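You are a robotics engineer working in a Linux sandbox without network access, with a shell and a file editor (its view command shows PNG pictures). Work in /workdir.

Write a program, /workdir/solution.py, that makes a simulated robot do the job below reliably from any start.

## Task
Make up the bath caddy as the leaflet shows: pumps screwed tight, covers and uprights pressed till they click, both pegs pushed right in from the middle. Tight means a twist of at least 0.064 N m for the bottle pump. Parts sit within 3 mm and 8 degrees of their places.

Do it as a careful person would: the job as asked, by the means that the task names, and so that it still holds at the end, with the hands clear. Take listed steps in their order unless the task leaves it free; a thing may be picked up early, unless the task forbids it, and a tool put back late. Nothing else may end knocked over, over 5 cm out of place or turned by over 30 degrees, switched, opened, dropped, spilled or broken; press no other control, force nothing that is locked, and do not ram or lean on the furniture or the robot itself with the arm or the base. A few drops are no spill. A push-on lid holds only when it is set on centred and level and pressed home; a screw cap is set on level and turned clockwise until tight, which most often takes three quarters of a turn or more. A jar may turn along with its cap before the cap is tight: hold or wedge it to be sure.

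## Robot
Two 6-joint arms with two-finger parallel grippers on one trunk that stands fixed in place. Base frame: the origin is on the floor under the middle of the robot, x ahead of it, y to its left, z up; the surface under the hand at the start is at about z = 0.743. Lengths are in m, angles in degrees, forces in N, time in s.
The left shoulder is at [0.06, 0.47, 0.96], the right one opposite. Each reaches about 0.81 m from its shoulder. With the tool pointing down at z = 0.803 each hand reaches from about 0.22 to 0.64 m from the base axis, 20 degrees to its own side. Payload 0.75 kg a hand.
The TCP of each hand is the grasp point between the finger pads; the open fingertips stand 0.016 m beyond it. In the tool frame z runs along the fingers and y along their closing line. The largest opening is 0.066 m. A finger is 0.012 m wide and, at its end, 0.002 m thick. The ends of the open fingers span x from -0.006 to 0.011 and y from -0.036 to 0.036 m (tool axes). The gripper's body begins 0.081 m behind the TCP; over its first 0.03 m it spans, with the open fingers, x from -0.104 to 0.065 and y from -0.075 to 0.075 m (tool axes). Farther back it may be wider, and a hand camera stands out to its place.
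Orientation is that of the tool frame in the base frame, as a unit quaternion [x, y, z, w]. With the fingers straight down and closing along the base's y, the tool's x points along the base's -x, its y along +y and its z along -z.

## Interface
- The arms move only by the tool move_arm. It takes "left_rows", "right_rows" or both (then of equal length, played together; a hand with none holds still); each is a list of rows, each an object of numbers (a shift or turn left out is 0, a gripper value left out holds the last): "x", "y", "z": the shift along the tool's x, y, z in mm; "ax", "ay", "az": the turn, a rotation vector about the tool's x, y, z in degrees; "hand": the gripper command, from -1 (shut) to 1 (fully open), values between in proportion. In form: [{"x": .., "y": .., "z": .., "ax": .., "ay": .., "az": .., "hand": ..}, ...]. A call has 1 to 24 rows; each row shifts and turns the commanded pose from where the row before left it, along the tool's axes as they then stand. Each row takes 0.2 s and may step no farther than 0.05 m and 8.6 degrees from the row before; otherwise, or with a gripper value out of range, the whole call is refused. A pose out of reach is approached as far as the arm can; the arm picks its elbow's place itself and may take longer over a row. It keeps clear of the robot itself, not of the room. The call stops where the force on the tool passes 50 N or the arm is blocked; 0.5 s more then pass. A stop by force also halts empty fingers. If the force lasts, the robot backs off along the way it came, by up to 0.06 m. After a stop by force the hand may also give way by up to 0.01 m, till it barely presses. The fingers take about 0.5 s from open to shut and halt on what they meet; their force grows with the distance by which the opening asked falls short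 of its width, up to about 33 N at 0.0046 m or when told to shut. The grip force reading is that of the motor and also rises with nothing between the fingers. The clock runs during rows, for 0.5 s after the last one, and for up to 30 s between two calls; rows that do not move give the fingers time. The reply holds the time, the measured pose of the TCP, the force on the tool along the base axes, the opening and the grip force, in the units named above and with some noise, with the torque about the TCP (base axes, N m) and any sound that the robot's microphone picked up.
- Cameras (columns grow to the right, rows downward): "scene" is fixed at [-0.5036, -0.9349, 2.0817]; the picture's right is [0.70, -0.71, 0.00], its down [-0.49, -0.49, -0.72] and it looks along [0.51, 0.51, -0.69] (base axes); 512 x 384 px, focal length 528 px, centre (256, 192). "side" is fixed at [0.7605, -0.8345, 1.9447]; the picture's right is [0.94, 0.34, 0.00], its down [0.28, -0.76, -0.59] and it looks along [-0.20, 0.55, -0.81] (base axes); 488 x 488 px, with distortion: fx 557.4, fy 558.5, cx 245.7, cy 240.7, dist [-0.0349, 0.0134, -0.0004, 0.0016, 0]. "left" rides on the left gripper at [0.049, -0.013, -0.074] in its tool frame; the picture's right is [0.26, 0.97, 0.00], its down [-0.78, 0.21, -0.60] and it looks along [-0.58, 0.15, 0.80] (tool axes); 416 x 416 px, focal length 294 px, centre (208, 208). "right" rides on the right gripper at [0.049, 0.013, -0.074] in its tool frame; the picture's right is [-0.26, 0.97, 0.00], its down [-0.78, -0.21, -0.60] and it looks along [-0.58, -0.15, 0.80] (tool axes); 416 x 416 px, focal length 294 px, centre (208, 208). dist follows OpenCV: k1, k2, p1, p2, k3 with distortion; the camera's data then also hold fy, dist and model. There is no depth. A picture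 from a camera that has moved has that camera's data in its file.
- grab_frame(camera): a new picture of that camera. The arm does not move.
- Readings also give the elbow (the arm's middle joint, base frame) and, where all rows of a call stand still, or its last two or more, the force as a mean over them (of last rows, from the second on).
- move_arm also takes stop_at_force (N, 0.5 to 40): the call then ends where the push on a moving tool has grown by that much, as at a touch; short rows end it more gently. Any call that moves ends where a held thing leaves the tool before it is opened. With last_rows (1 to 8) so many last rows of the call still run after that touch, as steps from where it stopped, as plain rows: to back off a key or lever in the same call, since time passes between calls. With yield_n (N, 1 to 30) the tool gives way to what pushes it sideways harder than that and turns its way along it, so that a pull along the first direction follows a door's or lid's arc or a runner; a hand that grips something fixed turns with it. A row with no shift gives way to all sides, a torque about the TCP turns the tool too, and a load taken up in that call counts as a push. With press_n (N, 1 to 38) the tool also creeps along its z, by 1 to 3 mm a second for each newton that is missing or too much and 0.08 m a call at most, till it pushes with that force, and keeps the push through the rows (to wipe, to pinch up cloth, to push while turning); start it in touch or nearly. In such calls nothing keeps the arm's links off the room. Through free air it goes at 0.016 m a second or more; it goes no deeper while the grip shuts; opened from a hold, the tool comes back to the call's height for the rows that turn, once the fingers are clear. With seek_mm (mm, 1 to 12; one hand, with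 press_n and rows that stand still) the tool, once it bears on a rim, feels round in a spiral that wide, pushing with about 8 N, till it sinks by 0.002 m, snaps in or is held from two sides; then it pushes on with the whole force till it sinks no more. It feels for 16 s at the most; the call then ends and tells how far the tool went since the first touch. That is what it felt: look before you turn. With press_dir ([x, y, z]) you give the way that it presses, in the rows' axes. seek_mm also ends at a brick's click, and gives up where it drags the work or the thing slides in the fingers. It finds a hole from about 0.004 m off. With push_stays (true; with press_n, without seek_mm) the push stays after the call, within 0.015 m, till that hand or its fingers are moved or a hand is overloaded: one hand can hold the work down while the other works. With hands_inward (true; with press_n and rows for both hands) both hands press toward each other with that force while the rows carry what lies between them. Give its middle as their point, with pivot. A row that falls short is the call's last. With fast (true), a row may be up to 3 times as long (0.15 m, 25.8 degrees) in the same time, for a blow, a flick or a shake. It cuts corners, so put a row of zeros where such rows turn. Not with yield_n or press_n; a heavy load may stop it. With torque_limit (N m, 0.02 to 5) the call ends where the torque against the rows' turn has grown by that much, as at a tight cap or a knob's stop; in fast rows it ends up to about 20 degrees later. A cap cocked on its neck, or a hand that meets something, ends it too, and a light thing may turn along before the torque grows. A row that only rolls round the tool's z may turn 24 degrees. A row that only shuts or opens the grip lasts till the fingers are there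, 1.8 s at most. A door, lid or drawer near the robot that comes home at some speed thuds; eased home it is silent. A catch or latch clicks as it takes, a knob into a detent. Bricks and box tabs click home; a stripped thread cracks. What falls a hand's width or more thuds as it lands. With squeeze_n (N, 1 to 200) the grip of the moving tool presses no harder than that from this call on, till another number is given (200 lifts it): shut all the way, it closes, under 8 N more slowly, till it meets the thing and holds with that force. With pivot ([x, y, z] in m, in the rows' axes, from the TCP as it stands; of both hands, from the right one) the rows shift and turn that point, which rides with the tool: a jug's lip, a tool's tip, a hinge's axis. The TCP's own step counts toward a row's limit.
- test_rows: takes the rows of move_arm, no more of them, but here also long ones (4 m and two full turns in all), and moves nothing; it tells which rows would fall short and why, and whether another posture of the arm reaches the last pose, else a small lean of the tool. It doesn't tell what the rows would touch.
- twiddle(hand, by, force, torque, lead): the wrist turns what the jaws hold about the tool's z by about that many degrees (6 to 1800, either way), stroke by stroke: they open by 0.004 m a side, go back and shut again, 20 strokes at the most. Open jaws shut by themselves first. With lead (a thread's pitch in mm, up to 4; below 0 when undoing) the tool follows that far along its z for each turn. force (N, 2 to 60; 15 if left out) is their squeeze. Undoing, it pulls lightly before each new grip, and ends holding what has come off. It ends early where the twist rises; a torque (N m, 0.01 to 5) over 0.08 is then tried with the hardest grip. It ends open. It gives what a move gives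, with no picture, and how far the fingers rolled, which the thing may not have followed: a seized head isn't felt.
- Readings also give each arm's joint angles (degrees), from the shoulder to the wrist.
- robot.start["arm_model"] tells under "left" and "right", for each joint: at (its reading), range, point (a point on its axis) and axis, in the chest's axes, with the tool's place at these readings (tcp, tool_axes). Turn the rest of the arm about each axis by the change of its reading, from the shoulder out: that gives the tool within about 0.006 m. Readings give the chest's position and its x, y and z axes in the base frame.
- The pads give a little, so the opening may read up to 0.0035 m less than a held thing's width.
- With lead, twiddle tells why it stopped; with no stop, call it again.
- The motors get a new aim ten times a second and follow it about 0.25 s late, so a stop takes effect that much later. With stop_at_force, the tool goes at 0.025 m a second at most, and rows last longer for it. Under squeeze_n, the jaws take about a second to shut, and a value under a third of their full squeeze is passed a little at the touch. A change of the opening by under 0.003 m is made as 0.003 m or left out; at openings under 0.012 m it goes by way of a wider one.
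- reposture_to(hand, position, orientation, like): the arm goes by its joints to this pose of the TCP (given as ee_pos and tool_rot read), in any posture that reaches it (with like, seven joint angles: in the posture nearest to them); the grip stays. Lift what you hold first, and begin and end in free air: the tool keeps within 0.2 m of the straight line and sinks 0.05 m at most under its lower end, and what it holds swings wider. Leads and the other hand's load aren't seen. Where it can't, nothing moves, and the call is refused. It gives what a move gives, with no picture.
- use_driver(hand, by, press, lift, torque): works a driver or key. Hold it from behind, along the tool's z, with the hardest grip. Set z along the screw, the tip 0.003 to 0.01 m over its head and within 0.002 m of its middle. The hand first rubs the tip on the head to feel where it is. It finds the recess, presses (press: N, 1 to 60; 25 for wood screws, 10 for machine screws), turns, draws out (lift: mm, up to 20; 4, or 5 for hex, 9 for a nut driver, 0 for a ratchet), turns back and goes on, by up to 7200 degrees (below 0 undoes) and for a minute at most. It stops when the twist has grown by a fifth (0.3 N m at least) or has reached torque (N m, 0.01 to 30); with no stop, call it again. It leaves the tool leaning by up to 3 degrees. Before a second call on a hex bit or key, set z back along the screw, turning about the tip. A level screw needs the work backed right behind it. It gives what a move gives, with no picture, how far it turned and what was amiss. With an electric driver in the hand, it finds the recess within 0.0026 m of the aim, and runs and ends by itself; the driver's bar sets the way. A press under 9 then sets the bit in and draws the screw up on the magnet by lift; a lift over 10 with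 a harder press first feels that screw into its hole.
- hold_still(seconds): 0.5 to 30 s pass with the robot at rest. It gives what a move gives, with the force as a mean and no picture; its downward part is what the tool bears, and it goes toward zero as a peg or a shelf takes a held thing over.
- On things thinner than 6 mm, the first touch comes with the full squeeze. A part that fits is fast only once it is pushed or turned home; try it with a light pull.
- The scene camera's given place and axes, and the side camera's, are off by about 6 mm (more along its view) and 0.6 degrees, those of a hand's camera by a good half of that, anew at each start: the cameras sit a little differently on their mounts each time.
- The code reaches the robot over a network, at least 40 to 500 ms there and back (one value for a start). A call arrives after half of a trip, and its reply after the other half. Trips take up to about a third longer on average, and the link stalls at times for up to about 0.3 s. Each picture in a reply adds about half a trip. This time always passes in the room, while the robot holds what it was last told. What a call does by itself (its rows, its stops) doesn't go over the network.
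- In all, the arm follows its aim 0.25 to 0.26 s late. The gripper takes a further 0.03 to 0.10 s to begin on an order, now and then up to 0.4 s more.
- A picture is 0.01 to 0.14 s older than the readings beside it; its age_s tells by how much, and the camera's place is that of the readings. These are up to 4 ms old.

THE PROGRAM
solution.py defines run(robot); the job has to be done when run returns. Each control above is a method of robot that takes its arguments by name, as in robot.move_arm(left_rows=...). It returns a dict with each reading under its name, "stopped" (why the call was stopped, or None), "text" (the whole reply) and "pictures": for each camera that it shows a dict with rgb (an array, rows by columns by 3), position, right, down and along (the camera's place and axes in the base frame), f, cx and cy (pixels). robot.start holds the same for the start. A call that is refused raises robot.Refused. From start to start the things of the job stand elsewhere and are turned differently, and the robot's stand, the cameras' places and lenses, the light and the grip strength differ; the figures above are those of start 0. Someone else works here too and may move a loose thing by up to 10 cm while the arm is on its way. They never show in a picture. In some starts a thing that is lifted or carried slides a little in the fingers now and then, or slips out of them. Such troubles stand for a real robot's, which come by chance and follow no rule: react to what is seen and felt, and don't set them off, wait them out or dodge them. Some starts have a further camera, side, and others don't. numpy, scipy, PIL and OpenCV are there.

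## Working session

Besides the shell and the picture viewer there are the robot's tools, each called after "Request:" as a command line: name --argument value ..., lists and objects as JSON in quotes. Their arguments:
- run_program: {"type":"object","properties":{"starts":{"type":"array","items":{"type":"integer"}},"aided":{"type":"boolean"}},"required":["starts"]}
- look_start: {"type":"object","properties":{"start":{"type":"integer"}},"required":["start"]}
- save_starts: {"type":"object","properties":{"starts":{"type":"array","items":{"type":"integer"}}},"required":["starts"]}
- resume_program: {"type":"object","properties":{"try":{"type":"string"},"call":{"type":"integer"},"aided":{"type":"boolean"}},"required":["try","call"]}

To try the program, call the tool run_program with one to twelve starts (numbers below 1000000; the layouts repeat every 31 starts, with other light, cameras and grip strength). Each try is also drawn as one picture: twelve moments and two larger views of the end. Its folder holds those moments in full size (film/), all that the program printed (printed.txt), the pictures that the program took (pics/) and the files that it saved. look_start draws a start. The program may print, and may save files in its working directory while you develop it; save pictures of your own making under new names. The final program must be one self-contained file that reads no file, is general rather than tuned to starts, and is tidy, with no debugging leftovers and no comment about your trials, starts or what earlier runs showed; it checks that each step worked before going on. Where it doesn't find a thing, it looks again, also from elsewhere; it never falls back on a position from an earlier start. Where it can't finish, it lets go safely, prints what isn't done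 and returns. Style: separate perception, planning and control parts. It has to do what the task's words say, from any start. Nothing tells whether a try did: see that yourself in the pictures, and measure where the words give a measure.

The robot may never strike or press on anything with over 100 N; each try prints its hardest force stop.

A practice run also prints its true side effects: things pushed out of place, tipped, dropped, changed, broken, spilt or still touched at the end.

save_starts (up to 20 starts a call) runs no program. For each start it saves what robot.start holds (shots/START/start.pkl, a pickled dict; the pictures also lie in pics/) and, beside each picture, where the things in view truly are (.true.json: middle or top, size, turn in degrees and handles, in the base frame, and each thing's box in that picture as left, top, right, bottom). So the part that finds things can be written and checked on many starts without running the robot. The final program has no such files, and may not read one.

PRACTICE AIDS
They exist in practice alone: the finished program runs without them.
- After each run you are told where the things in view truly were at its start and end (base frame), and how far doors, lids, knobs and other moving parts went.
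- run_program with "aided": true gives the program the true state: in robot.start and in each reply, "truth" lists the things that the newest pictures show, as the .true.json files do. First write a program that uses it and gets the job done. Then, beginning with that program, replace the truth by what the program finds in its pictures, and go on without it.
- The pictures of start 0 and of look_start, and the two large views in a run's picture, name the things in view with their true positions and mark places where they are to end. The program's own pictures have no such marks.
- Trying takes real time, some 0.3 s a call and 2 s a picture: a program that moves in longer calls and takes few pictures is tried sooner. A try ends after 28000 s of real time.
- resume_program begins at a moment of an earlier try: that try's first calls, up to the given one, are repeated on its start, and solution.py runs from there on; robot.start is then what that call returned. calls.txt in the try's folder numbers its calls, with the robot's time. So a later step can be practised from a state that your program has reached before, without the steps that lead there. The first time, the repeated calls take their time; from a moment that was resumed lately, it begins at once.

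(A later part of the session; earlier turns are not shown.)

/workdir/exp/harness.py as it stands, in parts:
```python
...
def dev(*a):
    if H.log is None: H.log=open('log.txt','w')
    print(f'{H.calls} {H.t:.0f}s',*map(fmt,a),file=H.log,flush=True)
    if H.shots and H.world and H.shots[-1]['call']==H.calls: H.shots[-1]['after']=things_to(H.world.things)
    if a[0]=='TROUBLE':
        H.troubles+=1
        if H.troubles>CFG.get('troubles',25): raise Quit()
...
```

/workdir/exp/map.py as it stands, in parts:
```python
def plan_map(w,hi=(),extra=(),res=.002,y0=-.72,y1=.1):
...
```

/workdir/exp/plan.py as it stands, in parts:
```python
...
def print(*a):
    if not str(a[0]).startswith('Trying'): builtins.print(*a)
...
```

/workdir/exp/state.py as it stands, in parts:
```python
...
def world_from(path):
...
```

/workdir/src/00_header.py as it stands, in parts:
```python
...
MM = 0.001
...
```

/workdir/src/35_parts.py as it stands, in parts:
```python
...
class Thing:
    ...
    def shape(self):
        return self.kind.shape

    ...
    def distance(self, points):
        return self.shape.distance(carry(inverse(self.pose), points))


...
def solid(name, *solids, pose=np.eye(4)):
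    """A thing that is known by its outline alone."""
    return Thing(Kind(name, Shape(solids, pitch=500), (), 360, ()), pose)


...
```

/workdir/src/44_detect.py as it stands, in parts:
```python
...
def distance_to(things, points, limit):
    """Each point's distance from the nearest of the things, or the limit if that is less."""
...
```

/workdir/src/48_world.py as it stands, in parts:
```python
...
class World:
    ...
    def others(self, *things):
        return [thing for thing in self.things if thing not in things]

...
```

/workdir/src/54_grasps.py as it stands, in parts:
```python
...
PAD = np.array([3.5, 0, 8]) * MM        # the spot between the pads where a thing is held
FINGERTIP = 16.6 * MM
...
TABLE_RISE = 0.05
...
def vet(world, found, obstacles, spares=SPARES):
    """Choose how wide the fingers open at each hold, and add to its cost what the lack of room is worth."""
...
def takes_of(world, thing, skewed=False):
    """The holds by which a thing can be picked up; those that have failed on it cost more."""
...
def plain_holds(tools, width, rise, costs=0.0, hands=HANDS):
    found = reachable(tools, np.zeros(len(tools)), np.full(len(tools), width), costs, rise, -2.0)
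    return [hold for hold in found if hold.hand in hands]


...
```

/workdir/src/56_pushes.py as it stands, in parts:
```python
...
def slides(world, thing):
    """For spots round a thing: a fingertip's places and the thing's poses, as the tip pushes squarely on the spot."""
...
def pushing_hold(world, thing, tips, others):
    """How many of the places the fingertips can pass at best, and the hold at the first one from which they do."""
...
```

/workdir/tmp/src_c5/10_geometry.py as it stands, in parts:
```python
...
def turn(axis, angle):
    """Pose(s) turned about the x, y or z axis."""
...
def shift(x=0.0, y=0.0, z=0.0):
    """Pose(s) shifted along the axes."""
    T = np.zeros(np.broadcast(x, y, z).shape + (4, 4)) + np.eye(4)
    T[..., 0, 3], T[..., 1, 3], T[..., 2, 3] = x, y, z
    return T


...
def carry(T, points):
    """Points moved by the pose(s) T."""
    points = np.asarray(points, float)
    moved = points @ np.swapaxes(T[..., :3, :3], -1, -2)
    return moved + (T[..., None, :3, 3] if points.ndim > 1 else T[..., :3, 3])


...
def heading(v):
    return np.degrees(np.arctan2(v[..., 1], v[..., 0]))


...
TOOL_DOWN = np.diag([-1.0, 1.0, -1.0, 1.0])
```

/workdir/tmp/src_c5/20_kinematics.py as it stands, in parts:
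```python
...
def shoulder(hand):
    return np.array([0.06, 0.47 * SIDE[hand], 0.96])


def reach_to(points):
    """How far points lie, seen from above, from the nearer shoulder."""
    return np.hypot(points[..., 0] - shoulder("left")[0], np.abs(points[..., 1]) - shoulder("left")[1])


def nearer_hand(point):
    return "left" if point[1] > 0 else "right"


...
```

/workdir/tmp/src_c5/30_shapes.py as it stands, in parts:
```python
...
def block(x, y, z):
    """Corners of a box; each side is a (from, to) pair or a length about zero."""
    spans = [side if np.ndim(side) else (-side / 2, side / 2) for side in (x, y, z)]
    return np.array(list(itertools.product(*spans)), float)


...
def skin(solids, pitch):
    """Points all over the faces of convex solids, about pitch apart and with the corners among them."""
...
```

```bash
cd /workdir && cat src/80_handling.py src/90_task.py
```

```text
# ======================================================================================================
# Control: handling the parts
# ======================================================================================================

IN_HAND = np.r_[np.array([2, 0.3, 2]) * MM, np.radians([0.4, 4, 0.4])]     # how a thing can shift between the pads
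PECKS = [(0, 0), (0, 0), (0, 0), (0, 1.2), (0, -1.2), (1.2, 0), (-1.2, 0)]  # millimetres off the aim, try by try
THREAD_LEAD = 3.5
RUNNING_TORQUE, TIGHT_TORQUE, STALL_TORQUE = 0.06, 0.12, 0.42
HOLDING_FORCE = 8           # on a pump, so that the caddy does not turn with it


def misfit(thing, pose):
    """By how many millimetres and degrees a thing is off a pose."""
    apart = np.linalg.norm(thing.middle - carry(pose, thing.shape.middle)) / MM
    relative = inverse(pose) @ thing.pose
    spin = wrap(heading(relative[:, 0]), thing.kind.period) if thing.kind.period else 0.0
    return apart, np.hypot(angle_between(relative[:3, 2], UP), spin)


def sits_at(thing, pose):
    apart, turned = misfit(thing, pose)
    return apart < 2.7 and turned < 6


def between_pads(load_pose, grasp):
    """The pose, near a load's, in which it lies flat and centred between the pads as its grasp has it."""
    offset = unscrew(shift(*-PAD) @ load_pose @ grasp @ shift(*PAD))
    return about(PAD, screw(offset * [1, 0, 1, 0, 1, 0])) @ inverse(grasp)


class Handler(Workplace):
    """Takes things up, puts them down, and fits and fastens them in the caddy."""

    def approach(self, hold):
        arm = self.take_turn(hold.hand)
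        self.travel(arm, hold.above, hold.opening)
        return arm

    def sight_thing(self, arm, thing):
        """Fit a thing to a view from just above it, and make sure that it is still where it was."""
        world, view, before = self.world, self.look(arm), thing.pose
        spread = leeway(4, 0.7, spin=6) if thing.rest.firm else leeway(4, 1, 2, 6)
        track([thing], [view], world.others(thing), spread, leeway(4, spin=5), 0.55)
        support = fit_lengthwise(thing, [view], world.others(thing), spread)
        dev("sight", thing.kind.name, support, misfit(thing, before)) #DEV
        if support < 0.35:
            thing.pose = before
            world.doubts.append(thing.middle)
        world.note_changes(view)
        if world.doubts or misfit(thing, before)[0] > 6 or misfit(thing, before)[1] > 9:
            raise Trouble(f"things have moved at the {thing.kind.name}")
        return thing.pose @ inverse(before)

    def sight_load(self, arm, view, scatter=2):
        """Fit the load's pose in the fingers to their own camera's view; returns its support."""
        thing, frame = arm.load, arm.tool @ shift(*PAD)
        before = thing.pose = arm.tool @ between_pads(arm.load_pose, arm.grasp)
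        support = track([thing], [view], self.world.others(thing), IN_HAND, IN_HAND * scatter, 0.6, frame)
        dev("load", support, unscrew(shift(*-PAD) @ inverse(arm.tool) @ thing.pose @ inverse(arm.load_pose) @ shift(*PAD)) * MD, "op", arm.opening / MM) #DEV
        if support < 0.3:
            thing.pose = before
        arm.load_pose = inverse(arm.tool) @ thing.pose
        return support

    def sight_caddy(self, views, place):
        """Fit the caddy, and the parts that a place lies on, to the views; False if they show too little of it."""
        world = self.world
        if not world.shows(views, place):
            dev("unshown", world.shown) #DEV
            return False
        before = world.base.pose #DEV
        if not world.refit_caddy(views):
            dev("caddy", world.base.score, world.shown) #DEV
            world.doubts.append(world.base.middle)
            raise Trouble("the caddy is not where it was")
        dev("caddy", world.base.score, world.shown, pose_gap(before, world.base.pose) * MD) #DEV
        for view in views:
            world.align(view)
        for host in world.hosts(place):
            before = host.middle #DEV
            world.refit_seated(host, views)
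            dev("host", (host.middle - before) / MM) #DEV
        return True

    def watch(self, arm, place):
        """Have the other hand look from the side at how the load stands to its place."""
        world, thing, onlooker = self.world, arm.load, self.arms[OTHER[arm.hand]]
        before = inverse(world.landing(place)) @ thing.pose #DEV
        with world.including(solid("gripper", *finger_solids(arm.opening), *BODY_SOLIDS, pose=arm.tool)):
            views = self.look_at(onlooker, thing, place, 3)
            self.park(onlooker)
            if self.sight_caddy(views, place):
                spread = leeway(3, 3, 3, 3)
                track([thing], views, world.others(thing), spread, spread, 0.6)
                thing.score = fit_lengthwise(thing, views, world.others(thing), spread)
                if thing.score > 0.4:
                    arm.load_pose = inverse(arm.tool) @ thing.pose
                change = inverse(arm.tool) @ thing.pose @ inverse(world.landing(place) @ before) @ arm.tool #DEV
                dev("watch", thing.score, unscrew(shift(*-PAD) @ change @ shift(*PAD)) * MD, "foot", pose_gap(before, inverse(world.landing(place)) @ thing.pose) * MD) #DEV

    def pick(self, thing, hold):
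        """Take a thing and lift it; returns the arm that has it."""
        arm = self.approach(hold)
        goal = self.sight_thing(arm, thing) @ hold.tool
        arm.glide(shift(z=0.85 * hold.rise) @ goal, goal, pace=12.0)
        dev("down", pose_gap(goal, arm.tool) * MD, "op", arm.opening / MM, hold.opening / MM) #DEV
        if arm.tool[2, 3] - goal[2, 3] > 5 * MM:
            raise Trouble(f"the fingers have met something at the {thing.kind.name}")
        arm.settle(goal, PAD, 1.6 * MM, 2)
        arm.jaws(0, thing.kind.squeeze)
        dev("shut", pose_gap(goal, arm.tool) * MD, "op", arm.opening / MM, hold.width / MM) #DEV
        tools, widths, _ = grasps(thing.kind, self.world.scale)
        if arm.shut:
            self.world.doubts.append(thing.middle)
            raise Trouble(f"the fingers have missed the {thing.kind.name}")
        grasp = arm.grasp = tools[hold.grasp]
        pose = min(alike(thing.kind, thing.pose), key=lambda pose: np.linalg.norm(pose_gap(pose @ grasp, goal)[3:]))
        arm.load, arm.load_pose = thing, between_pads(inverse(arm.tool) @ pose, grasp)
        arm.glide(shift(z=hold.rise) @ arm.tool)
        square = abs(arm.opening + MM - widths[hold.grasp]) < 2.5 * MM
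        if self.sight_load(arm, self.look(arm), 2 if square else 5) < 0.5 and not square:
            raise Trouble(f"the {thing.kind.name} is askew in the fingers")
        return arm

    def release(self, arm, hold):
        """Let go of the load where it is, and rise clear of it."""
        arm.relax()
        arm.load = None
        arm.jaws(max(hold.opening, arm.opening + 5 * MM))
        arm.glide(shift(z=hold.rise) @ arm.tool)

    def put_down(self, arm, pose):
        """Leave the load on the table at a pose."""
        thing, leave = arm.load, plan_leave(self.world, arm, [pose], TABLE_RISE)
        destination = leave.tool @ arm.load_pose
        self.travel(arm, leave.above)
        self.sight_load(arm, self.look(arm))
        goal = destination @ inverse(arm.load_pose)
        arm.glide(shift(z=0.03) @ goal, shift(z=-1.5 * MM) @ goal, pace=10.0, free=False)
        dev("put", pose_gap(goal, arm.tool) * MD) #DEV
        self.release(arm, leave)
        thing.pose = shift(*(thing.pose - destination)[:2, 3]) @ destination
        thing.rest = min(thing.kind.rests, key=lambda rest: abs(rest.attitude[2, 2] - destination[2, 2]))

    def shove(self, thing, push):
        """Push a thing over the mat with the fingertips."""
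        dev("PUSH", thing.kind.name, push.hold.hand, "tilt", angle_between(push.hold.tool[:3, 2], -UP), push.hold.tool[:3, 3] / MM, push.tools[-1][:3, 3] / MM, pose_gap(thing.pose, push.outcome) * MD) #DEV
        arm = self.approach(push.hold)
        arm.glide(push.hold.tool, pace=10.0)
        if arm.tool[2, 3] - push.hold.tool[2, 3] < 5 * MM:
            arm.glide(*push.tools, pace=6.0, free=False)
            dev("pushed", pose_gap(push.tools[-1], arm.tool) * MD) #DEV
            arm.glide(push.tools[-2], pace=6.0, free=False)
            thing.pose = push.outcome
        self.world.doubts.append(thing.middle)
        self.back_out(arm)

    def hover(self, arm, goal):
        arm.glide(goal, pace=8.0)
        arm.settle(goal, carry(arm.load_pose, arm.load.shape.corners), 0.9 * MM)
        dev("over", pose_gap(goal @ arm.load_pose, arm.load.pose) * MD) #DEV

    def lower_through(self, arm, goal, gates):
        """Lower the load to the goal through openings at those heights; returns the height of one that bars it."""
        for gate in gates:
            self.hover(arm, shift(z=gate + 5 * MM) @ goal)
            arm.glide(shift(z=gate - 9 * MM) @ goal, pace=6.0, free=False)
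            dev("gate", gate / MM, pose_gap(goal @ arm.load_pose, arm.load.pose) * MD) #DEV
            if arm.tool[2, 3] - goal[2, 3] > gate - 4 * MM:
                return gate
        arm.glide(shift(z=-3 * MM) @ goal, pace=6.0, free=False)
        dev("bottom", pose_gap(goal @ arm.load_pose, arm.load.pose) * MD) #DEV
        return None

    def slide_in(self, arm, goal, way):
        """Set the load down at the goal, and slide it a way from there."""
        self.hover(arm, shift(z=5 * MM) @ goal)
        arm.glide(shift(z=0.5 * MM) @ goal, pace=6.0, free=False)
        dev("landed", pose_gap(goal @ arm.load_pose, arm.load.pose) * MD) #DEV
        arm.glide(shift(*way - 0.5 * MM * UP) @ goal, pace=4.0, free=False)
        dev("slid", 1.0, pose_gap(goal @ arm.load_pose, arm.load.pose) * MD) #DEV

    def insert(self, arm, place):
        """Bring the load into its place and let go of it there."""
        world, thing, size = self.world, arm.load, MM * self.world.scale
        leave = plan_leave(world, arm, [world.landing(place)], place.rise(world.scale))
        facing = inverse(world.landing(place)) @ leave.tool @ arm.load_pose
        gates = [gate * size for gate in place.gates]
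        self.travel(arm, leave.above)
        view = self.look(arm)
        sure = self.sight_load(arm, view) > 0.5 and self.sight_caddy([view], place) and not place.short
        for attempt, (x, y) in enumerate(PECKS):
            if attempt or not sure:
                self.watch(arm, place)
            goal, barred = world.landing(place) @ shift(x * MM, y * MM) @ facing @ inverse(arm.load_pose), None
            if place.short:
                self.slide_in(arm, goal, 0.8 * (world.seat(place) - world.landing(place))[:3, 3])
            else:
                barred = self.lower_through(arm, goal, gates)
            if not barred:
                self.release(arm, leave)
                return
            arm.glide(shift(z=barred + 8 * MM) @ goal, pace=8.0)
            gates = [gate for gate in gates if gate <= barred]
            if thing.kind.name == "cover" and attempt and len(gates) == len(place.gates):
                arm.load_pose = inverse(arm.tool) @ end_for_end(thing)
                arm.grasp = inverse(arm.load_pose)
                raise Trouble("the cover is upside down")
        raise Trouble(f"the {place} does not go in")

    def inspect(self, arm, thing, place, slack=0.0):
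        """Whether a thing is seen to sit in a place, or to be short of that by no more than the slack."""
        world, others, views = self.world, self.world.others(thing), [self.look(arm)]
        shown = self.sight_caddy(views, place)
        thing.pose = world.nearest_seat(place, thing.pose, slack)
        support = shown and fit_things([thing], views, others, leeway(1.5, 1, 2, 2))
        dev("inspect", support, misfit(thing, world.nearest_seat(place, thing.pose, slack)), (inverse(world.seat(place)) @ thing.pose)[:3, 3] / MM) #DEV
        if support < 0.55 or not sits_at(thing, world.nearest_seat(place, thing.pose, slack)):
            views = self.look_at(arm, thing, place, 3)
            self.sight_caddy(views, place)
            support = track([thing], views, others, leeway(3, 3, 5, 5), leeway(6, 8, 8, 8), 0.6)
            dev("inspect more", support, misfit(thing, world.nearest_seat(place, thing.pose, slack)), (inverse(world.seat(place)) @ thing.pose)[:3, 3] / MM) #DEV
            if support < 0.35:
                world.lose(thing)
                raise Trouble(f"the {thing.kind.name} is not where it was put")
        seat = world.nearest_seat(place, thing.pose, slack)
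        if not sits_at(thing, seat):
            return False
        thing.pose = seat
        world.refit_seated(thing, views)
        return True

    def press_home(self, thing, forces=(10, 17, 24, 31, 38)):
        """Press a thing down with the fingertips, harder and harder till it clicks; returns whether it did."""
        hold = plan_press(self.world, thing)
        on_thing = inverse(thing.pose) @ hold.tool
        arm = self.approach(hold)
        self.sight_caddy([self.look(arm)], thing.place)
        goal, clicks = thing.pose @ on_thing, arm.clicks
        arm.glide(shift(z=5 * MM) @ goal, pace=10.0)
        arm.settle(shift(z=5 * MM) @ goal, PAD, 1.4 * MM, 2)
        arm.glide(shift(z=-2 * MM) @ goal, pace=4.0, free=False)
        for force in forces:
            if arm.clicks > clicks or np.linalg.norm((arm.tool - goal)[:3, 3]) > 6 * MM:
                break
            arm.bear_down(goal, force)
            dev("press", force, pose_gap(goal, arm.tool) * MD, arm.reply[arm.hand + "_force"]) #DEV
        arm.relax()
        arm.glide(shift(z=hold.rise) @ arm.tool)
        return self.inspect(arm, thing, thing.place) and arm.clicks > clicks

    def twist(self, arm, sweep, pace, torque):
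        """Bear down on what the fingers hold and turn it clockwise; returns whether it resisted with that torque."""
        width, count = arm.opening, int(np.ceil(sweep / 54))
        arm.bear_down(arm.tool, HOLDING_FORCE)
        resisted = any(arm.roll(sweep / count, pace, THREAD_LEAD, torque_limit=torque)
                       or arm.torque > STALL_TORQUE or abs(arm.opening - width) > 0.6 * MM for _ in range(count))
        dev("twist", arm.torque, arm.reply[arm.hand + "_force"], (arm.opening - width) / MM) #DEV
        arm.relax()
        return resisted

    def screw_tight(self, pump):
        """Turn a pump stroke by stroke till it is tight; returns whether it then sits on its bottle."""
        world = self.world
        arm = self.approach(plan_stroke(world, pump)[0])
        views = [self.look(arm)]
        self.sight_caddy(views, pump.place)
        fit_things([pump], views, world.others(pump), leeway(1.5, 0.5))
        hold, sweep = plan_stroke(world, pump)
        grip, lowest = hold.tool, hold.tool[2, 3] - (pump.pose - world.seat(pump.place))[2, 3]
        turned, snug, tight = 0.0, False, False
        arm.glide(shift(z=0.04) @ grip, grip, pace=12.0)
        for _ in range(12):
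            arm.settle(grip, np.zeros(3), MM)
            arm.jaws(0)
            roll, gripped = arm.motors[5], abs(arm.opening - hold.width) < 3 * MM
            dev("grip", pose_gap(grip, arm.tool) * MD, arm.opening / MM) #DEV
            if gripped and snug:
                snug = tight = self.twist(arm, 36, 3, TIGHT_TORQUE)
            elif gripped:
                snug = self.twist(arm, sweep, 8, RUNNING_TORQUE)
            stroke = arm.motors[5] - roll
            turned += stroke
            dev("stroke", stroke, turned, snug, tight, pose_gap(grip, arm.tool)[:3] / MM, arm.opening / MM) #DEV
            arm.jaws(hold.opening)
            if tight or turned > 1300 or not gripped:
                break
            grip = shift(z=max(-THREAD_LEAD * MM * stroke / 360, lowest - grip[2, 3])) @ grip
            arm.roll(-stroke, 22)
        arm.glide(shift(z=hold.rise) @ arm.tool)
        return self.inspect(arm, pump, pump.place) and tight

    def squeeze_home(self, peg):
        """Squeeze a peg right into its upright; returns whether its head then touches the tenon."""
        world = self.world
        hold = plan_squeeze(world, peg)
        on_peg = inverse(peg.pose) @ hold.tool
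        arm = self.approach(hold)
        self.sight_caddy([self.look(arm)], peg.place)
        goal = peg.pose @ on_peg
        arm.glide(shift(z=0.02) @ goal, goal, pace=8.0)
        arm.settle(goal, PAD, MM)
        arm.jaws(0)
        gap = arm.opening - 33.4 * MM * world.scale
        dev("squeezed", pose_gap(goal, arm.tool) * MD, gap / MM) #DEV
        arm.jaws(hold.opening)
        arm.glide(shift(z=hold.rise) @ arm.tool)
        peg.pose = world.seat(peg.place) @ shift(-max(gap, 0.0))
        return self.inspect(arm, peg, peg.place) and abs(gap + MM) < 2 * MM
# ======================================================================================================
# The task
# ======================================================================================================

TRIES = 8
AWKWARD = 7                 # the cost of a hold that is used only if no better one can be brought about


class Job(Handler):
    """Follows the leaflet step by step, and recovers when a step goes wrong."""

    def __init__(self, robot, world):
        super().__init__(robot, world)
        self.setbacks = (Trouble, robot.Refused)
        self.finished = set()
        self.under_way = None       # the part that was last moved toward a place

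    def persist(self, tries, action, *arguments):
        """Try an action until it says that it is done; returns whether it came to that."""
        for _ in range(tries):
            try:
                self.tidy_up()
                if action(*arguments):
                    return True
            except self.setbacks as setback:
                print(f"Trying again: {setback}.")
                dev("TROUBLE", setback) #DEV
        return False

    def tidy_up(self):
        """Get the hands empty and clear, and the scene known."""
        world = self.world
        for arm in self.arms.values():
            thing = arm.load
            if thing and arm.shut:
                arm.load = None
                world.lose(thing)
            self.back_out(arm)
            if arm.load:
                self.put_down(arm, plan_unloading(world, arm))
                world.doubts.append(thing.middle)
        self.clear_doubts()

    def get_bearings(self):
        if self.world.mat: return True #DEV
        self.survey()
        base = self.world.base
        base.pose = max(base.pose @ turn("z", [0, 180]), key=lambda pose: pose[0, 0] - pose[1, 0])
        return True

    def carry_out(self, move, place=None):
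        """Pick a thing up and put it in its place, or else down on the table; returns the arm if it was placed."""
        thing, take = move.thing, move.take
        dev("MOVE", thing.kind.name, take.hand, take.grasp, "final" if move.final else "via", "cost", take.cost, move.cost, "at", thing.middle / MM, "tilt", angle_between(take.tool[:3, 2], -UP), "q", take.posture.round()) #DEV
        self.world.failures[thing.kind, take.hand, take.grasp] += 1
        arm, placing = self.pick(thing, take), place and move.final
        if placing:
            self.insert(arm, place)
        else:
            self.put_down(arm, move.destination)
        self.world.failures[thing.kind, take.hand, take.grasp] -= 1
        return arm if placing else None

    def clear_away(self, things, reserved):
        """Move one of the things to a free spot."""
        move = next(filter(None, (plan_clearing(self.world, thing, reserved) for thing in things)), None)
        if move:
            self.carry_out(move)
        return bool(move)

    def station_base(self):
        """One move toward having the base where the hands can do everything at it; True once it is there."""
        world, base = self.world, self.world.base
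        stations, takes = stations_for_base(world), takes_of(world, base)
        for pose, blockers in stations:
            if np.array_equal(pose, base.pose):
                return True
            leaves = holds(world, base.kind, pose, TABLE_RISE)
            if best_pair(takes, leaves)[0] < 5:
                if not blockers:
                    cost, take, _ = best_pair(takes, leaves)
                    self.carry_out(Move(base, take, pose, cost, False))
                    return False
                if self.clear_away(blockers, [Thing(base.kind, pose)]):
                    return False
        raise Trouble("there is no room for the base within reach")

    def plan_filling(self, place):
        """The best move that brings some loose part toward a place, or None."""
        world = self.world
        spares = [thing for thing in world.loose if thing.kind.name == place.part]
        for skewed in (False, True):
            choices = [(thing, takes_of(world, thing, skewed)) for thing in spares]
            for thing, takes in sorted(choices, key=lambda choice: least_cost(choice[1]) - 9 * (choice[0] is self.under_way)):
                move = takes and plan_move(world, thing, takes, world.landing(place), place.rise(world.scale))
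                if move:
                    return move
        return None

    def make_way(self, place):
        """Clear away what keeps the fingers from a place or from a part for it, or push that part into the open."""
        world = self.world
        for thing in [thing for thing in world.loose if thing.kind.name == place.part]:
            for pose, rise in ((thing.pose, pick_rise(thing)), (world.landing(place), place.rise(world.scale))):
                if self.clear_away(*in_the_way(world, thing, holds(world, thing.kind, pose, rise))):
                    return True
            push = plan_push(world, thing)
            if push:
                self.shove(thing, push)
            if push or self.clear_away(*in_the_way(world, thing, skewed_holds(world, thing, pick_rise(thing)))):
                return True
        return False

    def fill(self, place):
        """One move toward having the right part in a place; True once it is there."""
        world = self.world
        if world.occupant(place):
            return True
        move = self.plan_filling(place)
        if (not move or move.take.cost > AWKWARD) and self.make_way(place):
            return False
        if not move:
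            self.search()
            return False
        thing = self.under_way = move.thing
        clicks = self.arms[move.take.hand].clicks
        arm = self.carry_out(move, place)
        if not arm:
            return False
        thing.rest = Rest(firm=False)
        if not self.inspect(arm, thing, place, place.slack):
            raise Trouble(f"the {place} does not sit right")
        thing.place = place
        if not place.fastening or (place.fastening == "press" and arm.clicks > clicks):
            self.finished.add(place)
        return True

    def complete(self, place):
        """Fill a place and fasten its part; True once both are done."""
        if self.fill(place) and place not in self.finished:
            fasten = {"screw": self.screw_tight, "press": self.press_home, "squeeze": self.squeeze_home}[place.fastening]
            if not fasten(self.world.occupant(place)):
                raise Trouble(f"the {place} is not fast yet")
            self.finished.add(place)
        return place in self.finished

    def make_up_caddy(self):
        if not self.persist(3, self.get_bearings):
            return
        checkpoint(self, "survey") #DEV
        if len(self.world.caddy) == 1:
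            self.persist(12, self.station_base)
        for step in LEAFLET:
            for place in step * 2:
                if place not in self.finished:
                    checkpoint(self, place) #DEV
                    self.persist(TRIES, self.complete, place)
            if not self.finished.issuperset(step):
                return

    def withdraw(self):
        for arm in self.arms.values():
            self.park(arm)
        return True


def run(robot):
    job = Job(robot, World(robot.start))
    job.make_up_caddy()
    job.persist(4, job.withdraw)
    undone = [str(place) for step in LEAFLET for place in step if place not in job.finished]
    print("Not done: " + ", ".join(undone) + "." if undone else "The caddy is made up.")
```

```bash
cd /workdir && cat src/60_arm.py src/70_hands.py; cat exp/map.py; cat exp/plan.py
```

```text
# ======================================================================================================
# Control: one arm
# ======================================================================================================

FRICTION = np.array([0.3, 0.6, 0.45, 0.22, 0.15, 0.3])      # degrees by which a moving joint trails its aim
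STIFFNESS = np.radians([43, 265, 227, 78, 37, 10.4])        # N m for each degree that it is held back
ROW_AXES = ("x", "y", "z", "ax", "ay", "az")
REST = {"x": 0.0}


def grip_row(opening):
    return {"hand": float(np.clip(2 * opening / FULL_OPENING - 1, -1, 1))}


def eased(hand, aims, pace):
    """Poses, one for each row, that lead through the postures at up to pace mm a row, easing in and out."""
    aims, marks = measure_path(hand, aims, pace, min(7.8, pace / 2))
    for count in itertools.count(1):
        speeds = np.minimum(np.arange(count, 0, -1) ** 1.5 / 7, np.minimum(np.arange(count) + 0.5, 1))
        if speeds.sum() >= marks[-1]:
            return forward(hand, respace(aims, marks, np.cumsum(speeds) * marks[-1] / speeds.sum()))


class Arm:
    """Moves one tool to where it truly should be, allowing for the joints' give and friction."""

    def __init__(self, robot, hand, calibration):
        self.robot, self.hand, self.calibration = robot, hand, calibration
        self.bias, self.friction = np.zeros(6), FRICTION
        self.load = self.load_pose = None       # the thing in the fingers, and its pose in the tool's frame
        self.grasp = None                       # the tool's pose on that thing as it was planned
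        self.clicks, self.picture = 0, None
        self.note(robot.start)
        self.anchor()

    @property
    def tool(self):
        return self.calibration.tool(self.motors)

    @property
    def posture(self):
        return self.motors + joint_step(self.hand, self.motors, forward(self.hand, self.motors), self.tool)

    @property
    def shut(self):
        return self.opening < MM

    @property
    def torque(self):
        return abs(np.dot(self.reply[f"{self.hand}_wrist_torque"], self.tool[:3, 2]))

    def note(self, reply):
        self.reply = reply
        self.motors, self.opening = read_joints(self.hand, reply), reply[f"{self.hand}_opening"]
        heard = reply["text"].partition("heard:")[2]
        self.clicks += "click" in heard or "snap" in heard
        if self.load:
            self.load.pose = self.tool @ self.load_pose

    def outline(self):
        """Points all over the gripper and its load, in the tool's frame."""
        points = gripper_points(self.opening)
        return np.vstack([points, carry(self.load_pose, self.load.shape.skin)]) if self.load else points

    def aim_for(self, motors, way=0.0):
        """The command that brings the motors to these angles when they come the given way."""
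        return motors - droop(self.hand, motors) + self.bias + self.friction * np.clip(way / 0.05, -1, 1)

    def anchor(self, aim=None):
        """Command a posture outright, by default the present one: rows let the command drift, and stops lose it."""
        self.aim, self.adrift = self.aim_for(self.motors) if aim is None else aim, 0
        pose = self.commanded = forward(self.hand, self.aim)
        try:
            self.note(self.robot.reposture_to(hand=self.hand, position=pose[:3, 3].tolist(),
                                              orientation=Rotation.from_matrix(pose[:3, :3]).as_quat().tolist(),
                                              like=list(self.reply[f"{self.hand}_joint angles"])))
        except self.robot.Refused as refusal:
            print(f"The {self.hand} arm keeps its command: {refusal}")

    def rows_through(self, poses, axes=ROW_AXES):
        """Rows that take the command through the poses, rounded as the robot rounds them."""
        rows = []
        for pose in poses:
            step = unscrew(inverse(self.commanded) @ pose)
            step = np.r_[(step[:3] / MM).round(1), np.degrees(step[3:]).round(2)] * np.isin(ROW_AXES, axes)
            self.commanded = self.commanded @ screw(np.r_[step[:3] * MM, np.radians(step[3:])])
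            rows.append(dict(zip(ROW_AXES, step.tolist())))
        return rows

    def play(self, rows, **options):
        """Play rows; returns why they were stopped, or None if they all ran."""
        for first in range(0, len(rows), 24):
            self.note(self.robot.move_arm(**{f"{self.hand}_rows": rows[first:first + 24]}, **options))
            self.adrift += 1
            if self.reply["stopped"] or "out of reach" in self.reply["text"]:
                reason = self.reply["stopped"] or "out of reach"
                self.anchor()
                return reason
        return None

    def send(self, rows, **options):
        reason = self.play(rows, **options)
        if self.load and self.shut:
            raise Trouble(f"the {self.load.kind.name} has slipped out of the fingers")
        if reason:
            raise Trouble(f"the {self.hand} arm was stopped ({reason})")

    def command(self, aims, pace, rest=1, opening=None):
        rows = self.rows_through(eased(self.hand, np.vstack([self.aim, *aims]), pace))
        if opening:
            rows[len(rows) // 2].update(grip_row(opening))
        self.aim = aims[-1]
        self.send(rows + [REST] * rest)

    def follow(self, postures, pace=40.0, free=True, opening=None):
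        """Pass through the postures; in free air, learn from where the joints come to rest."""
        path = [self.motors] + [self.calibration.motors_for(q) for q in postures]
        aims = [self.aim_for(motors, motors - before) for before, motors in zip(path, path[1:])]
        self.command(aims, pace, opening=opening)
        if free:
            if self.adrift > 5:
                self.anchor(self.aim)
            way = path[-1] - path[-2]
            self.learn(path[-1], np.sign(way) * (np.abs(way) > 0.05))

    def learn(self, motors, way):
        """Correct the joints' bias and friction by how far the driven ones have missed."""
        miss = np.abs(way) * np.clip(motors - self.motors, -0.4, 0.4)
        self.bias = np.clip(self.bias + 0.15 * miss, -1.2, 1.2)
        self.friction = np.clip(self.friction + 0.1 * miss * way, 0.3 * FRICTION, 2 * FRICTION)

    def line(self, start, goal):
        """Postures on the straight way between two poses."""
        gap = pose_gap(start, goal)
        count = 1 + int(max(np.linalg.norm(gap[:3]) / 0.008, np.linalg.norm(gap[3:]) / 0.05))
        postures = posture(self.hand, blend(start, goal, np.r_[0.15, 1:count + 1] / count))
        if joint_margin(postures[-1]) < -5 or np.abs(postures[-1] - self.motors).max() > 150:
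            raise Trouble(f"the {self.hand} arm does not reach")
        return postures[joint_margin(postures) > -99]

    def glide(self, *goals, pace=15.0, free=True):
        """Go straight from pose to pose."""
        self.follow(np.vstack([self.line(*leg) for leg in zip((self.tool, *goals), goals)]), pace, free)

    def settle(self, goal, points, tolerance, tries=3):
        """Nudge the joints until points that ride with the tool are, seen from above, where the goal has them."""
        motors = self.calibration.motors_for(self.line(goal, goal)[-1])
        for _ in range(tries):
            miss = (carry(self.tool, points) - carry(goal, points)) * [1, 1, 0.4]
            if np.linalg.norm(miss, axis=-1).max() < tolerance:
                break
            way = motors - self.motors
            way = np.sign(way) * (np.abs(way) > [0.03, 0.06, 0.05, 0.06, 0.06, 0.1])
            self.command([self.aim_for(motors, way)], 5.0)
            self.learn(motors, way)

    def bear_down(self, pose, force):
        """Push straight down with a force on what the fingertips touch at that pose, by aiming beyond it."""
        motors = self.calibration.motors_for(self.line(pose, pose)[-1])
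        push = -force * UP
        torque = np.degrees(jacobian(self.hand, motors)).T @ np.r_[push, np.cross(pose[:3, 2] * FINGERTIP, push)]
        self.command([self.aim_for(motors, torque) + torque / STIFFNESS], 5.0, rest=2)

    def relax(self):
        self.command([self.aim_for(self.motors)], 10.0, rest=0)

    def roll(self, angle, pace, lead=0.0, **options):
        """Roll the tool clockwise about its z, advancing lead mm a turn; returns why that was stopped, or None."""
        angles = np.linspace(0, angle, int(abs(angle) / pace) + 2)[1:]
        poses = self.commanded @ turn("z", angles) @ shift(z=lead * MM * angles / 360)
        rolled = self.aim + [0, 0, 0, 0, 0, angle]
        self.aim = rolled + joint_step(self.hand, rolled, forward(self.hand, rolled), poses[-1])
        return self.play(self.rows_through(poses, ("z", "az")), **options)

    def jaws(self, opening, squeeze=200):
        """Open the fingers that wide, or with 0 shut them on a thing with the given squeeze."""
        self.send([grip_row(opening)] + [REST] * (1 if opening else 3), squeeze_n=squeeze)

    def look(self):
        self.picture = self.robot.grab_frame(camera=self.hand)["pictures"][self.hand]
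        return self.view_from(self.motors)

    def view_from(self, motors):
        """The last picture as if taken in some posture, which tells what would be in sight there."""
        return View(self.picture, self.hand, motors, self.opening).locate(self.calibration)
# ======================================================================================================
# Control: both arms among the things
# ======================================================================================================

PARKED = {hand: posture(hand, shift(0.29, 0.49 * SIDE[hand], 1.07) @ TOOL_DOWN) for hand in HANDS}
UNEXPLORED = solid("unexplored", block((230, 1000), 1600, (0, 935)))
LEAFLET_ZONE = solid("leaflet zone", np.vstack([block((590, 1200), 800, (0, 740)), block((830, 1200), 800, (0, 1340))]))


class Workplace:
    """The two arms and the world: moving about and looking."""

    def __init__(self, robot, world):
        self.world = world
        self.arms = {hand: Arm(robot, hand, world.calibration[hand]) for hand in HANDS}
        self.working = None

    def obstacles(self, arm):
        world = self.world
        unknown = [UNEXPLORED] * bool(world.mat is None or world.doubts) + [LEAFLET_ZONE] * (not world.named("leaflet"))
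        other = self.arms[OTHER[arm.hand]]
        return world.others(arm.load) + unknown + [TRUNK, room_for_arm(other.hand, other.posture)]

    def travel(self, arm, goal, opening=None):
        if not opening and np.abs(arm.posture - goal).max() < 3:
            return
        points = gripper_points(max(opening, arm.opening)) if opening else arm.outline()
        route = plan_route(self.world, arm.hand, arm.posture, goal, points, self.obstacles(arm))
        arm.follow(route[1:], opening=opening)

    def back_out(self, arm):
        """Lift the tool straight up until it is clear of everything."""
        tools = shift(z=np.arange(0, 0.13, 0.01)) @ arm.tool
        postures = posture(arm.hand, tools)
        count = max(1, int(np.cumprod(joint_margin(postures) > -5).sum()))
        gaps = distance_to(self.world.others(arm.load), carry(tools[:count], arm.outline()), 0.012).min(1)
        if gaps.argmax():
            arm.glide(tools[gaps.argmax()], free=False)

    def park(self, arm):
        self.travel(arm, PARKED[arm.hand])

    def take_turn(self, hand):
        """The arm of that hand, with the other one out of its way."""
        self.park(self.arms[OTHER[hand]])
        if self.working != hand:
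            self.working = hand
            self.arms[hand].anchor()
        return self.arms[hand]

    def look(self, arm):
        view = arm.look()
        return view.label(self.world.mat_colours[arm.hand]) if self.world.mat_colours else view

    def tour(self, arm, postures):
        views = []
        for q in postures:
            self.travel(arm, q, FULL_OPENING)
            views.append(self.look(arm))
        if not views:
            raise Trouble("there is no place to look from")
        return views

    def look_round(self, arm, targets, count, distances, variety=0.0):
        """Views from above of some points on the table."""
        world = self.world
        postures = lookouts(world, arm.hand, targets, distances, 25, self.obstacles(arm))
        return self.tour(arm, plan_views(world, arm.hand, postures, targets, world.fixtures, count, arm.posture, variety))

    def look_at(self, arm, thing, place, count):
        """Views from several sides of a thing, and of the caddy round its place."""
        world = self.world
        own, near = (np.vstack([carry(part.pose, part.shape.points) for part in parts]) for parts in ([thing], world.caddy))
        near = near[np.argsort(Thing(thing.kind, world.seat(place)).distance(near))[:300]]
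        targets = np.vstack([world.rng.choice(own, 40), world.rng.choice(near, 20)])
        postures = lookouts(world, arm.hand, targets, (0.15, 0.32), 10, self.obstacles(arm))[:250]
        return self.tour(arm, plan_views(world, arm.hand, postures, targets, world.things, count, arm.posture, 0.0))

    def look_over_half(self, hand, count):
        ground = self.world.ground(0.04) + 0.03 * UP
        return self.look_round(self.take_turn(hand), ground[ground[:, 1] * SIDE[hand] > 0], count, (0.24, 0.42), 0.1)

    def survey(self):
        """Look over the table, calibrate both arms on the base, and find the kit."""
        world = self.world
        views, close_ups, sightings = [], [], []
        for hand in HANDS:
            views += self.look_over_half(hand, 13)
            sightings += [sight_base(view, world.table) for view in views[len(sightings):]]
            support, base = max(sightings, key=lambda sighting: sighting[0])
            targets = carry(base.pose if support > 0.5 else shift(0.48, 0, world.table), rim(0, 0, 0.2, 0.12, 0.028))
            close_ups += self.look_round(self.arms[hand], targets, 11, (0.26, 0.4), 1.0)
        self.views = views, close_ups #DEV
        if not calibrate_on_base(world, close_ups):
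            raise Trouble("the base is not to be seen")
        world.take_stock(views + close_ups)

    def clear_doubts(self):
        """Look closely wherever the scene may have changed."""
        world = self.world
        while world.doubts:
            spot, ground = world.doubts[0], world.ground(0.03) + 0.03 * UP
            near = ground[np.argsort(np.linalg.norm(ground - spot, axis=1))[:55]]
            world.update(self.look_round(self.take_turn(nearer_hand(spot)), near, 7, (0.22, 0.36)), near)
            world.doubts = [other for other in world.doubts if np.linalg.norm(other - spot) > 0.05]

    def search(self):
        """Look over the whole table again."""
        views = [view for hand in HANDS for view in self.look_over_half(hand, 14)]
        self.world.update(views, self.world.ground(0.03))
def plan_map(w,hi=(),extra=(),res=.002,y0=-.72,y1=.1):
    im=np.full((int(.8/res),int((y1-y0)/res),3),255,np.uint8); pr=lambda P:np.c_[(y1-P[:,1])/res,(.95-P[:,0])/res].round().astype(np.int32)
    cv2.polylines(im,[cv2.convexHull(pr(w.mat.corners))],1,(150,150,255))
    for h in HANDS:
        for r in (.6,.7,.8): cv2.circle(im,tuple(pr(shoulder(h)[None])[0].tolist()),int(r/res),(200,200,200))
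    for t in list(w.things)+list(extra):
        for s in t.shape.solids:
            cv2.polylines(im,[cv2.convexHull(pr(carry(t.pose,s)))],1,(0,160,0) if t in extra else (255,0,0) if t in hi else (0,0,0) if t.kind.pinches else (0,0,255))
        if t.kind.pinches and not t.place: cv2.putText(im,t.kind.name[:3]+'%d'%((t.corners[:,2].max()-w.table)*1000),tuple(pr(t.middle[None])[0].tolist()),0,.33,(120,60,0))
    return im
exec(open('/workdir/exp/dev.py').read())
for f in sorted(glob.glob('/workdir/src/[5-9]*.py')): exec(compile(open(f).read(),f,'exec'))
run_=sys.argv[1]; w=world_from(f'/workdir/runs/{run_}/world.pkl'); out=run_+':'; t0=time.time(); TRIES=4
w.base.pose=max(w.base.pose@turn("z",[0,180]),key=lambda p:p[0,0]-p[1,0])
def tilt(h): return '%.0f'%angle_between(h.tool[:3,2],-UP)
def say(s):
    global out; out+=s
def dev(*a):
    if a[0]=='TROUBLE' and not out.endswith(str(a[1])): say(' !'+str(a[1]))
def checkpoint(j,t): say(' '+str(t).split()[-1][:3])
class A: pass
class Dry(Job):
    def __init__(s): s.world=w; s.setbacks=(Trouble,); s.finished=set(); s.arms={h:A() for h in HANDS}; A.clicks=0; s.under_way=None
    def tidy_up(s): pass
    def search(s): say(' STUCK'); raise StopIteration
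    def carry_out(s,m,place=None):
        say((':' if place else ' ['+m.thing.kind.name+']')+f"{m.take.hand[0].upper()}{tilt(m.take)}"+(f"({m.take.cost:.0f}/{m.cost:.0f})" if m.cost>6 else ''))
        m.thing.pose=m.destination; m.thing.rest=min(m.thing.kind.rests,key=lambda r:abs(r.attitude[2,2]-m.destination[2,2])); return A if place and m.final else None
    def inspect(s,*a): return True
    def screw_tight(s,t): h,x=plan_stroke(w,t); say(f'/{x:.0f}' if x<320 else ''); t.pose=w.seat(t.place); return True
    def press_home(s,t): h=plan_press(w,t); say(f'/{tilt(h)}' if h.tool[2,2]>-.99 else ''); return True
    def squeeze_home(s,t): t.pose=w.seat(t.place); h=plan_squeeze(w,t); say(f'/{tilt(h)}' if h.tool[2,2]>-.99 else ''); return True
    def complete(s,p):
        try: return Job.complete(s,p)
        except StopIteration:
            for t in w.loose:
                if t.kind.name==p.part: say(fmt3(t.middle)); t.place=p; t.pose=w.seat(p); break
            s.finished.add(p); return True
fmt3=lambda p:'(%.2f,%.2f,%.2f)'%tuple(p)
import builtins
def print(*a):
    if not str(a[0]).startswith('Trying'): builtins.print(*a)
Dry().make_up_caddy()
print(out,'t%.0f'%(time.time()-t0))
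```

```bash
cd /workdir && export OMP_NUM_THREADS=1 && cat > tmp/b.py <<'E'
exec(open('/workdir/exp/dev.py').read()); exec(open('/workdir/exp/map.py').read())
ims=[]
for f in ['011_start6/world','011_start7/world','011_start8/world','028_start14/cp901','028_start15/cp1104']:
    w=world_from(f'/workdir/runs/{f}.pkl'); hi=[]; ex=[]
    w.things=[t for t in w.things if t.place or t.kind.name not in('token','base') or '028' in f]
    for t in w.loose:
        if t.kind.name in('upright','pump') and not (takes_of(w,t) or takes_of(w,t,True)):
            hi.append(t); others=w.others(t); out=[]
            for tips,poses in slides(w,t):
                points = carry(poses, t.shape.skin[::3])
                gaps = np.minimum(distance_to(others, points, 3 * MM), -w.mat.distance(points) - 0.02).min(1)
                n=int(np.cumprod(gaps > gaps[0] - 2 * MM).sum())
                outward = turn("z", heading(tips[0] - shoulder(nearer_hand(tips[0]))))
                attitudes = [turn("y", -lean) @ TOOL_DOWN @ turn("z", roll) for lean in range(0, 61, 10) for roll in range(0, 360, 90)]
                tools = shift(*tips[0]) @ outward @ np.array(attitudes) @ shift(-PAD[0], 0, -FINGERTIP)
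                found = plain_holds(tools, PUSHER, TABLE_RISE); vet(w,found,others+[t],(0,))
                out.append('r%.2f n%d f%d v%d c%d'%(reach_to(tips[0]),n,len(found),sum(h.cost<np.inf for h in found),pushing_hold(w,t,tips[:n],others)[0]))
                ex+=[solid('x',block(4,4,4),pose=shift(*p)) for p in tips[:max(n,1)]]
            print(f,t.kind.name,' | '.join(out))
    ims.append(plan_map(w,hi,ex,res=.0014,y1=.2 if 'start6' in f else .05,y0=-.7 if 'start6' in f else -.5)[60:400])
W=max(i.shape[1] for i in ims)
r1=np.hstack(ims[:2]); r2=np.hstack(ims[2:]); W=max(r1.shape[1],r2.shape[1])
cv2.imwrite('/workdir/tmp/m.png',np.vstack([np.pad(r,((0,0),(0,W-r.shape[1]),(0,0))) for r in (r1,r2)]))
E
python tmp/b.py
```

```text
011_start6/world upright r0.69 n13 f6 v3 c7 | r0.73 n2 f1 v0 c0 | r0.74 n3 f0 v0 c0 | r0.73 n2 f0 v0 c0 | r0.72 n13 f3 v0 c0 | r0.66 n4 f9 v0 c0 | r0.65 n8 f7 v0 c0 | r0.67 n5 f6 v0 c0
011_start6/world pump r0.64 n13 f6 v0 c0 | r0.61 n13 f9 v0 c0 | r0.61 n3 f9 v0 c0 | r0.62 n2 f9 v0 c0 | r0.65 n13 f6 v0 c0 | r0.68 n1 f6 v0 c0 | r0.66 n4 f9 v0 c0 | r0.68 n1 f6 v0 c0
011_start7/world upright r0.64 n13 f6 v0 c0 | r0.68 n1 f6 v3 c1 | r0.69 n2 f6 v4 c2 | r0.68 n2 f6 v2 c2 | r0.66 n11 f7 v7 c11 | r0.60 n4 f9 v0 c0 | r0.60 n3 f9 v0 c0 | r0.61 n9 f9 v9 c7
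011_start8/world upright r0.72 n4 f0 v0 c0 | r0.63 n2 f8 v0 c0 | r0.60 n10 f9 v0 c0 | r0.66 n2 f7 v0 c0 | r0.61 n3 f9 v2 c3 | r0.69 n1 f6 v3 c0 | r0.72 n3 f0 v0 c0 | r0.67 n1 f6 v3 c1
028_start14/cp901 upright r0.68 n13 f6 v3 c4 | r0.75 n3 f0 v0 c0 | r0.75 n13 f0 v0 c0 | r0.73 n3 f0 v0 c0 | r0.68 n13 f6 v4 c1 | r0.68 n5 f6 v6 c3 | r0.66 n4 f7 v0 c0 | r0.70 n7 f5 v4 c1
028_start15/cp1104 upright r0.64 n13 f6 v6 c13 | r0.69 n5 f6 v3 c5 | r0.70 n4 f3 v0 c0 | r0.68 n5 f6 v3 c5 | r0.68 n13 f6 v3 c13 | r0.62 n3 f9 v6 c3 | r0.61 n13 f9 v7 c7 | r0.63 n2 f9 v6 c1
```

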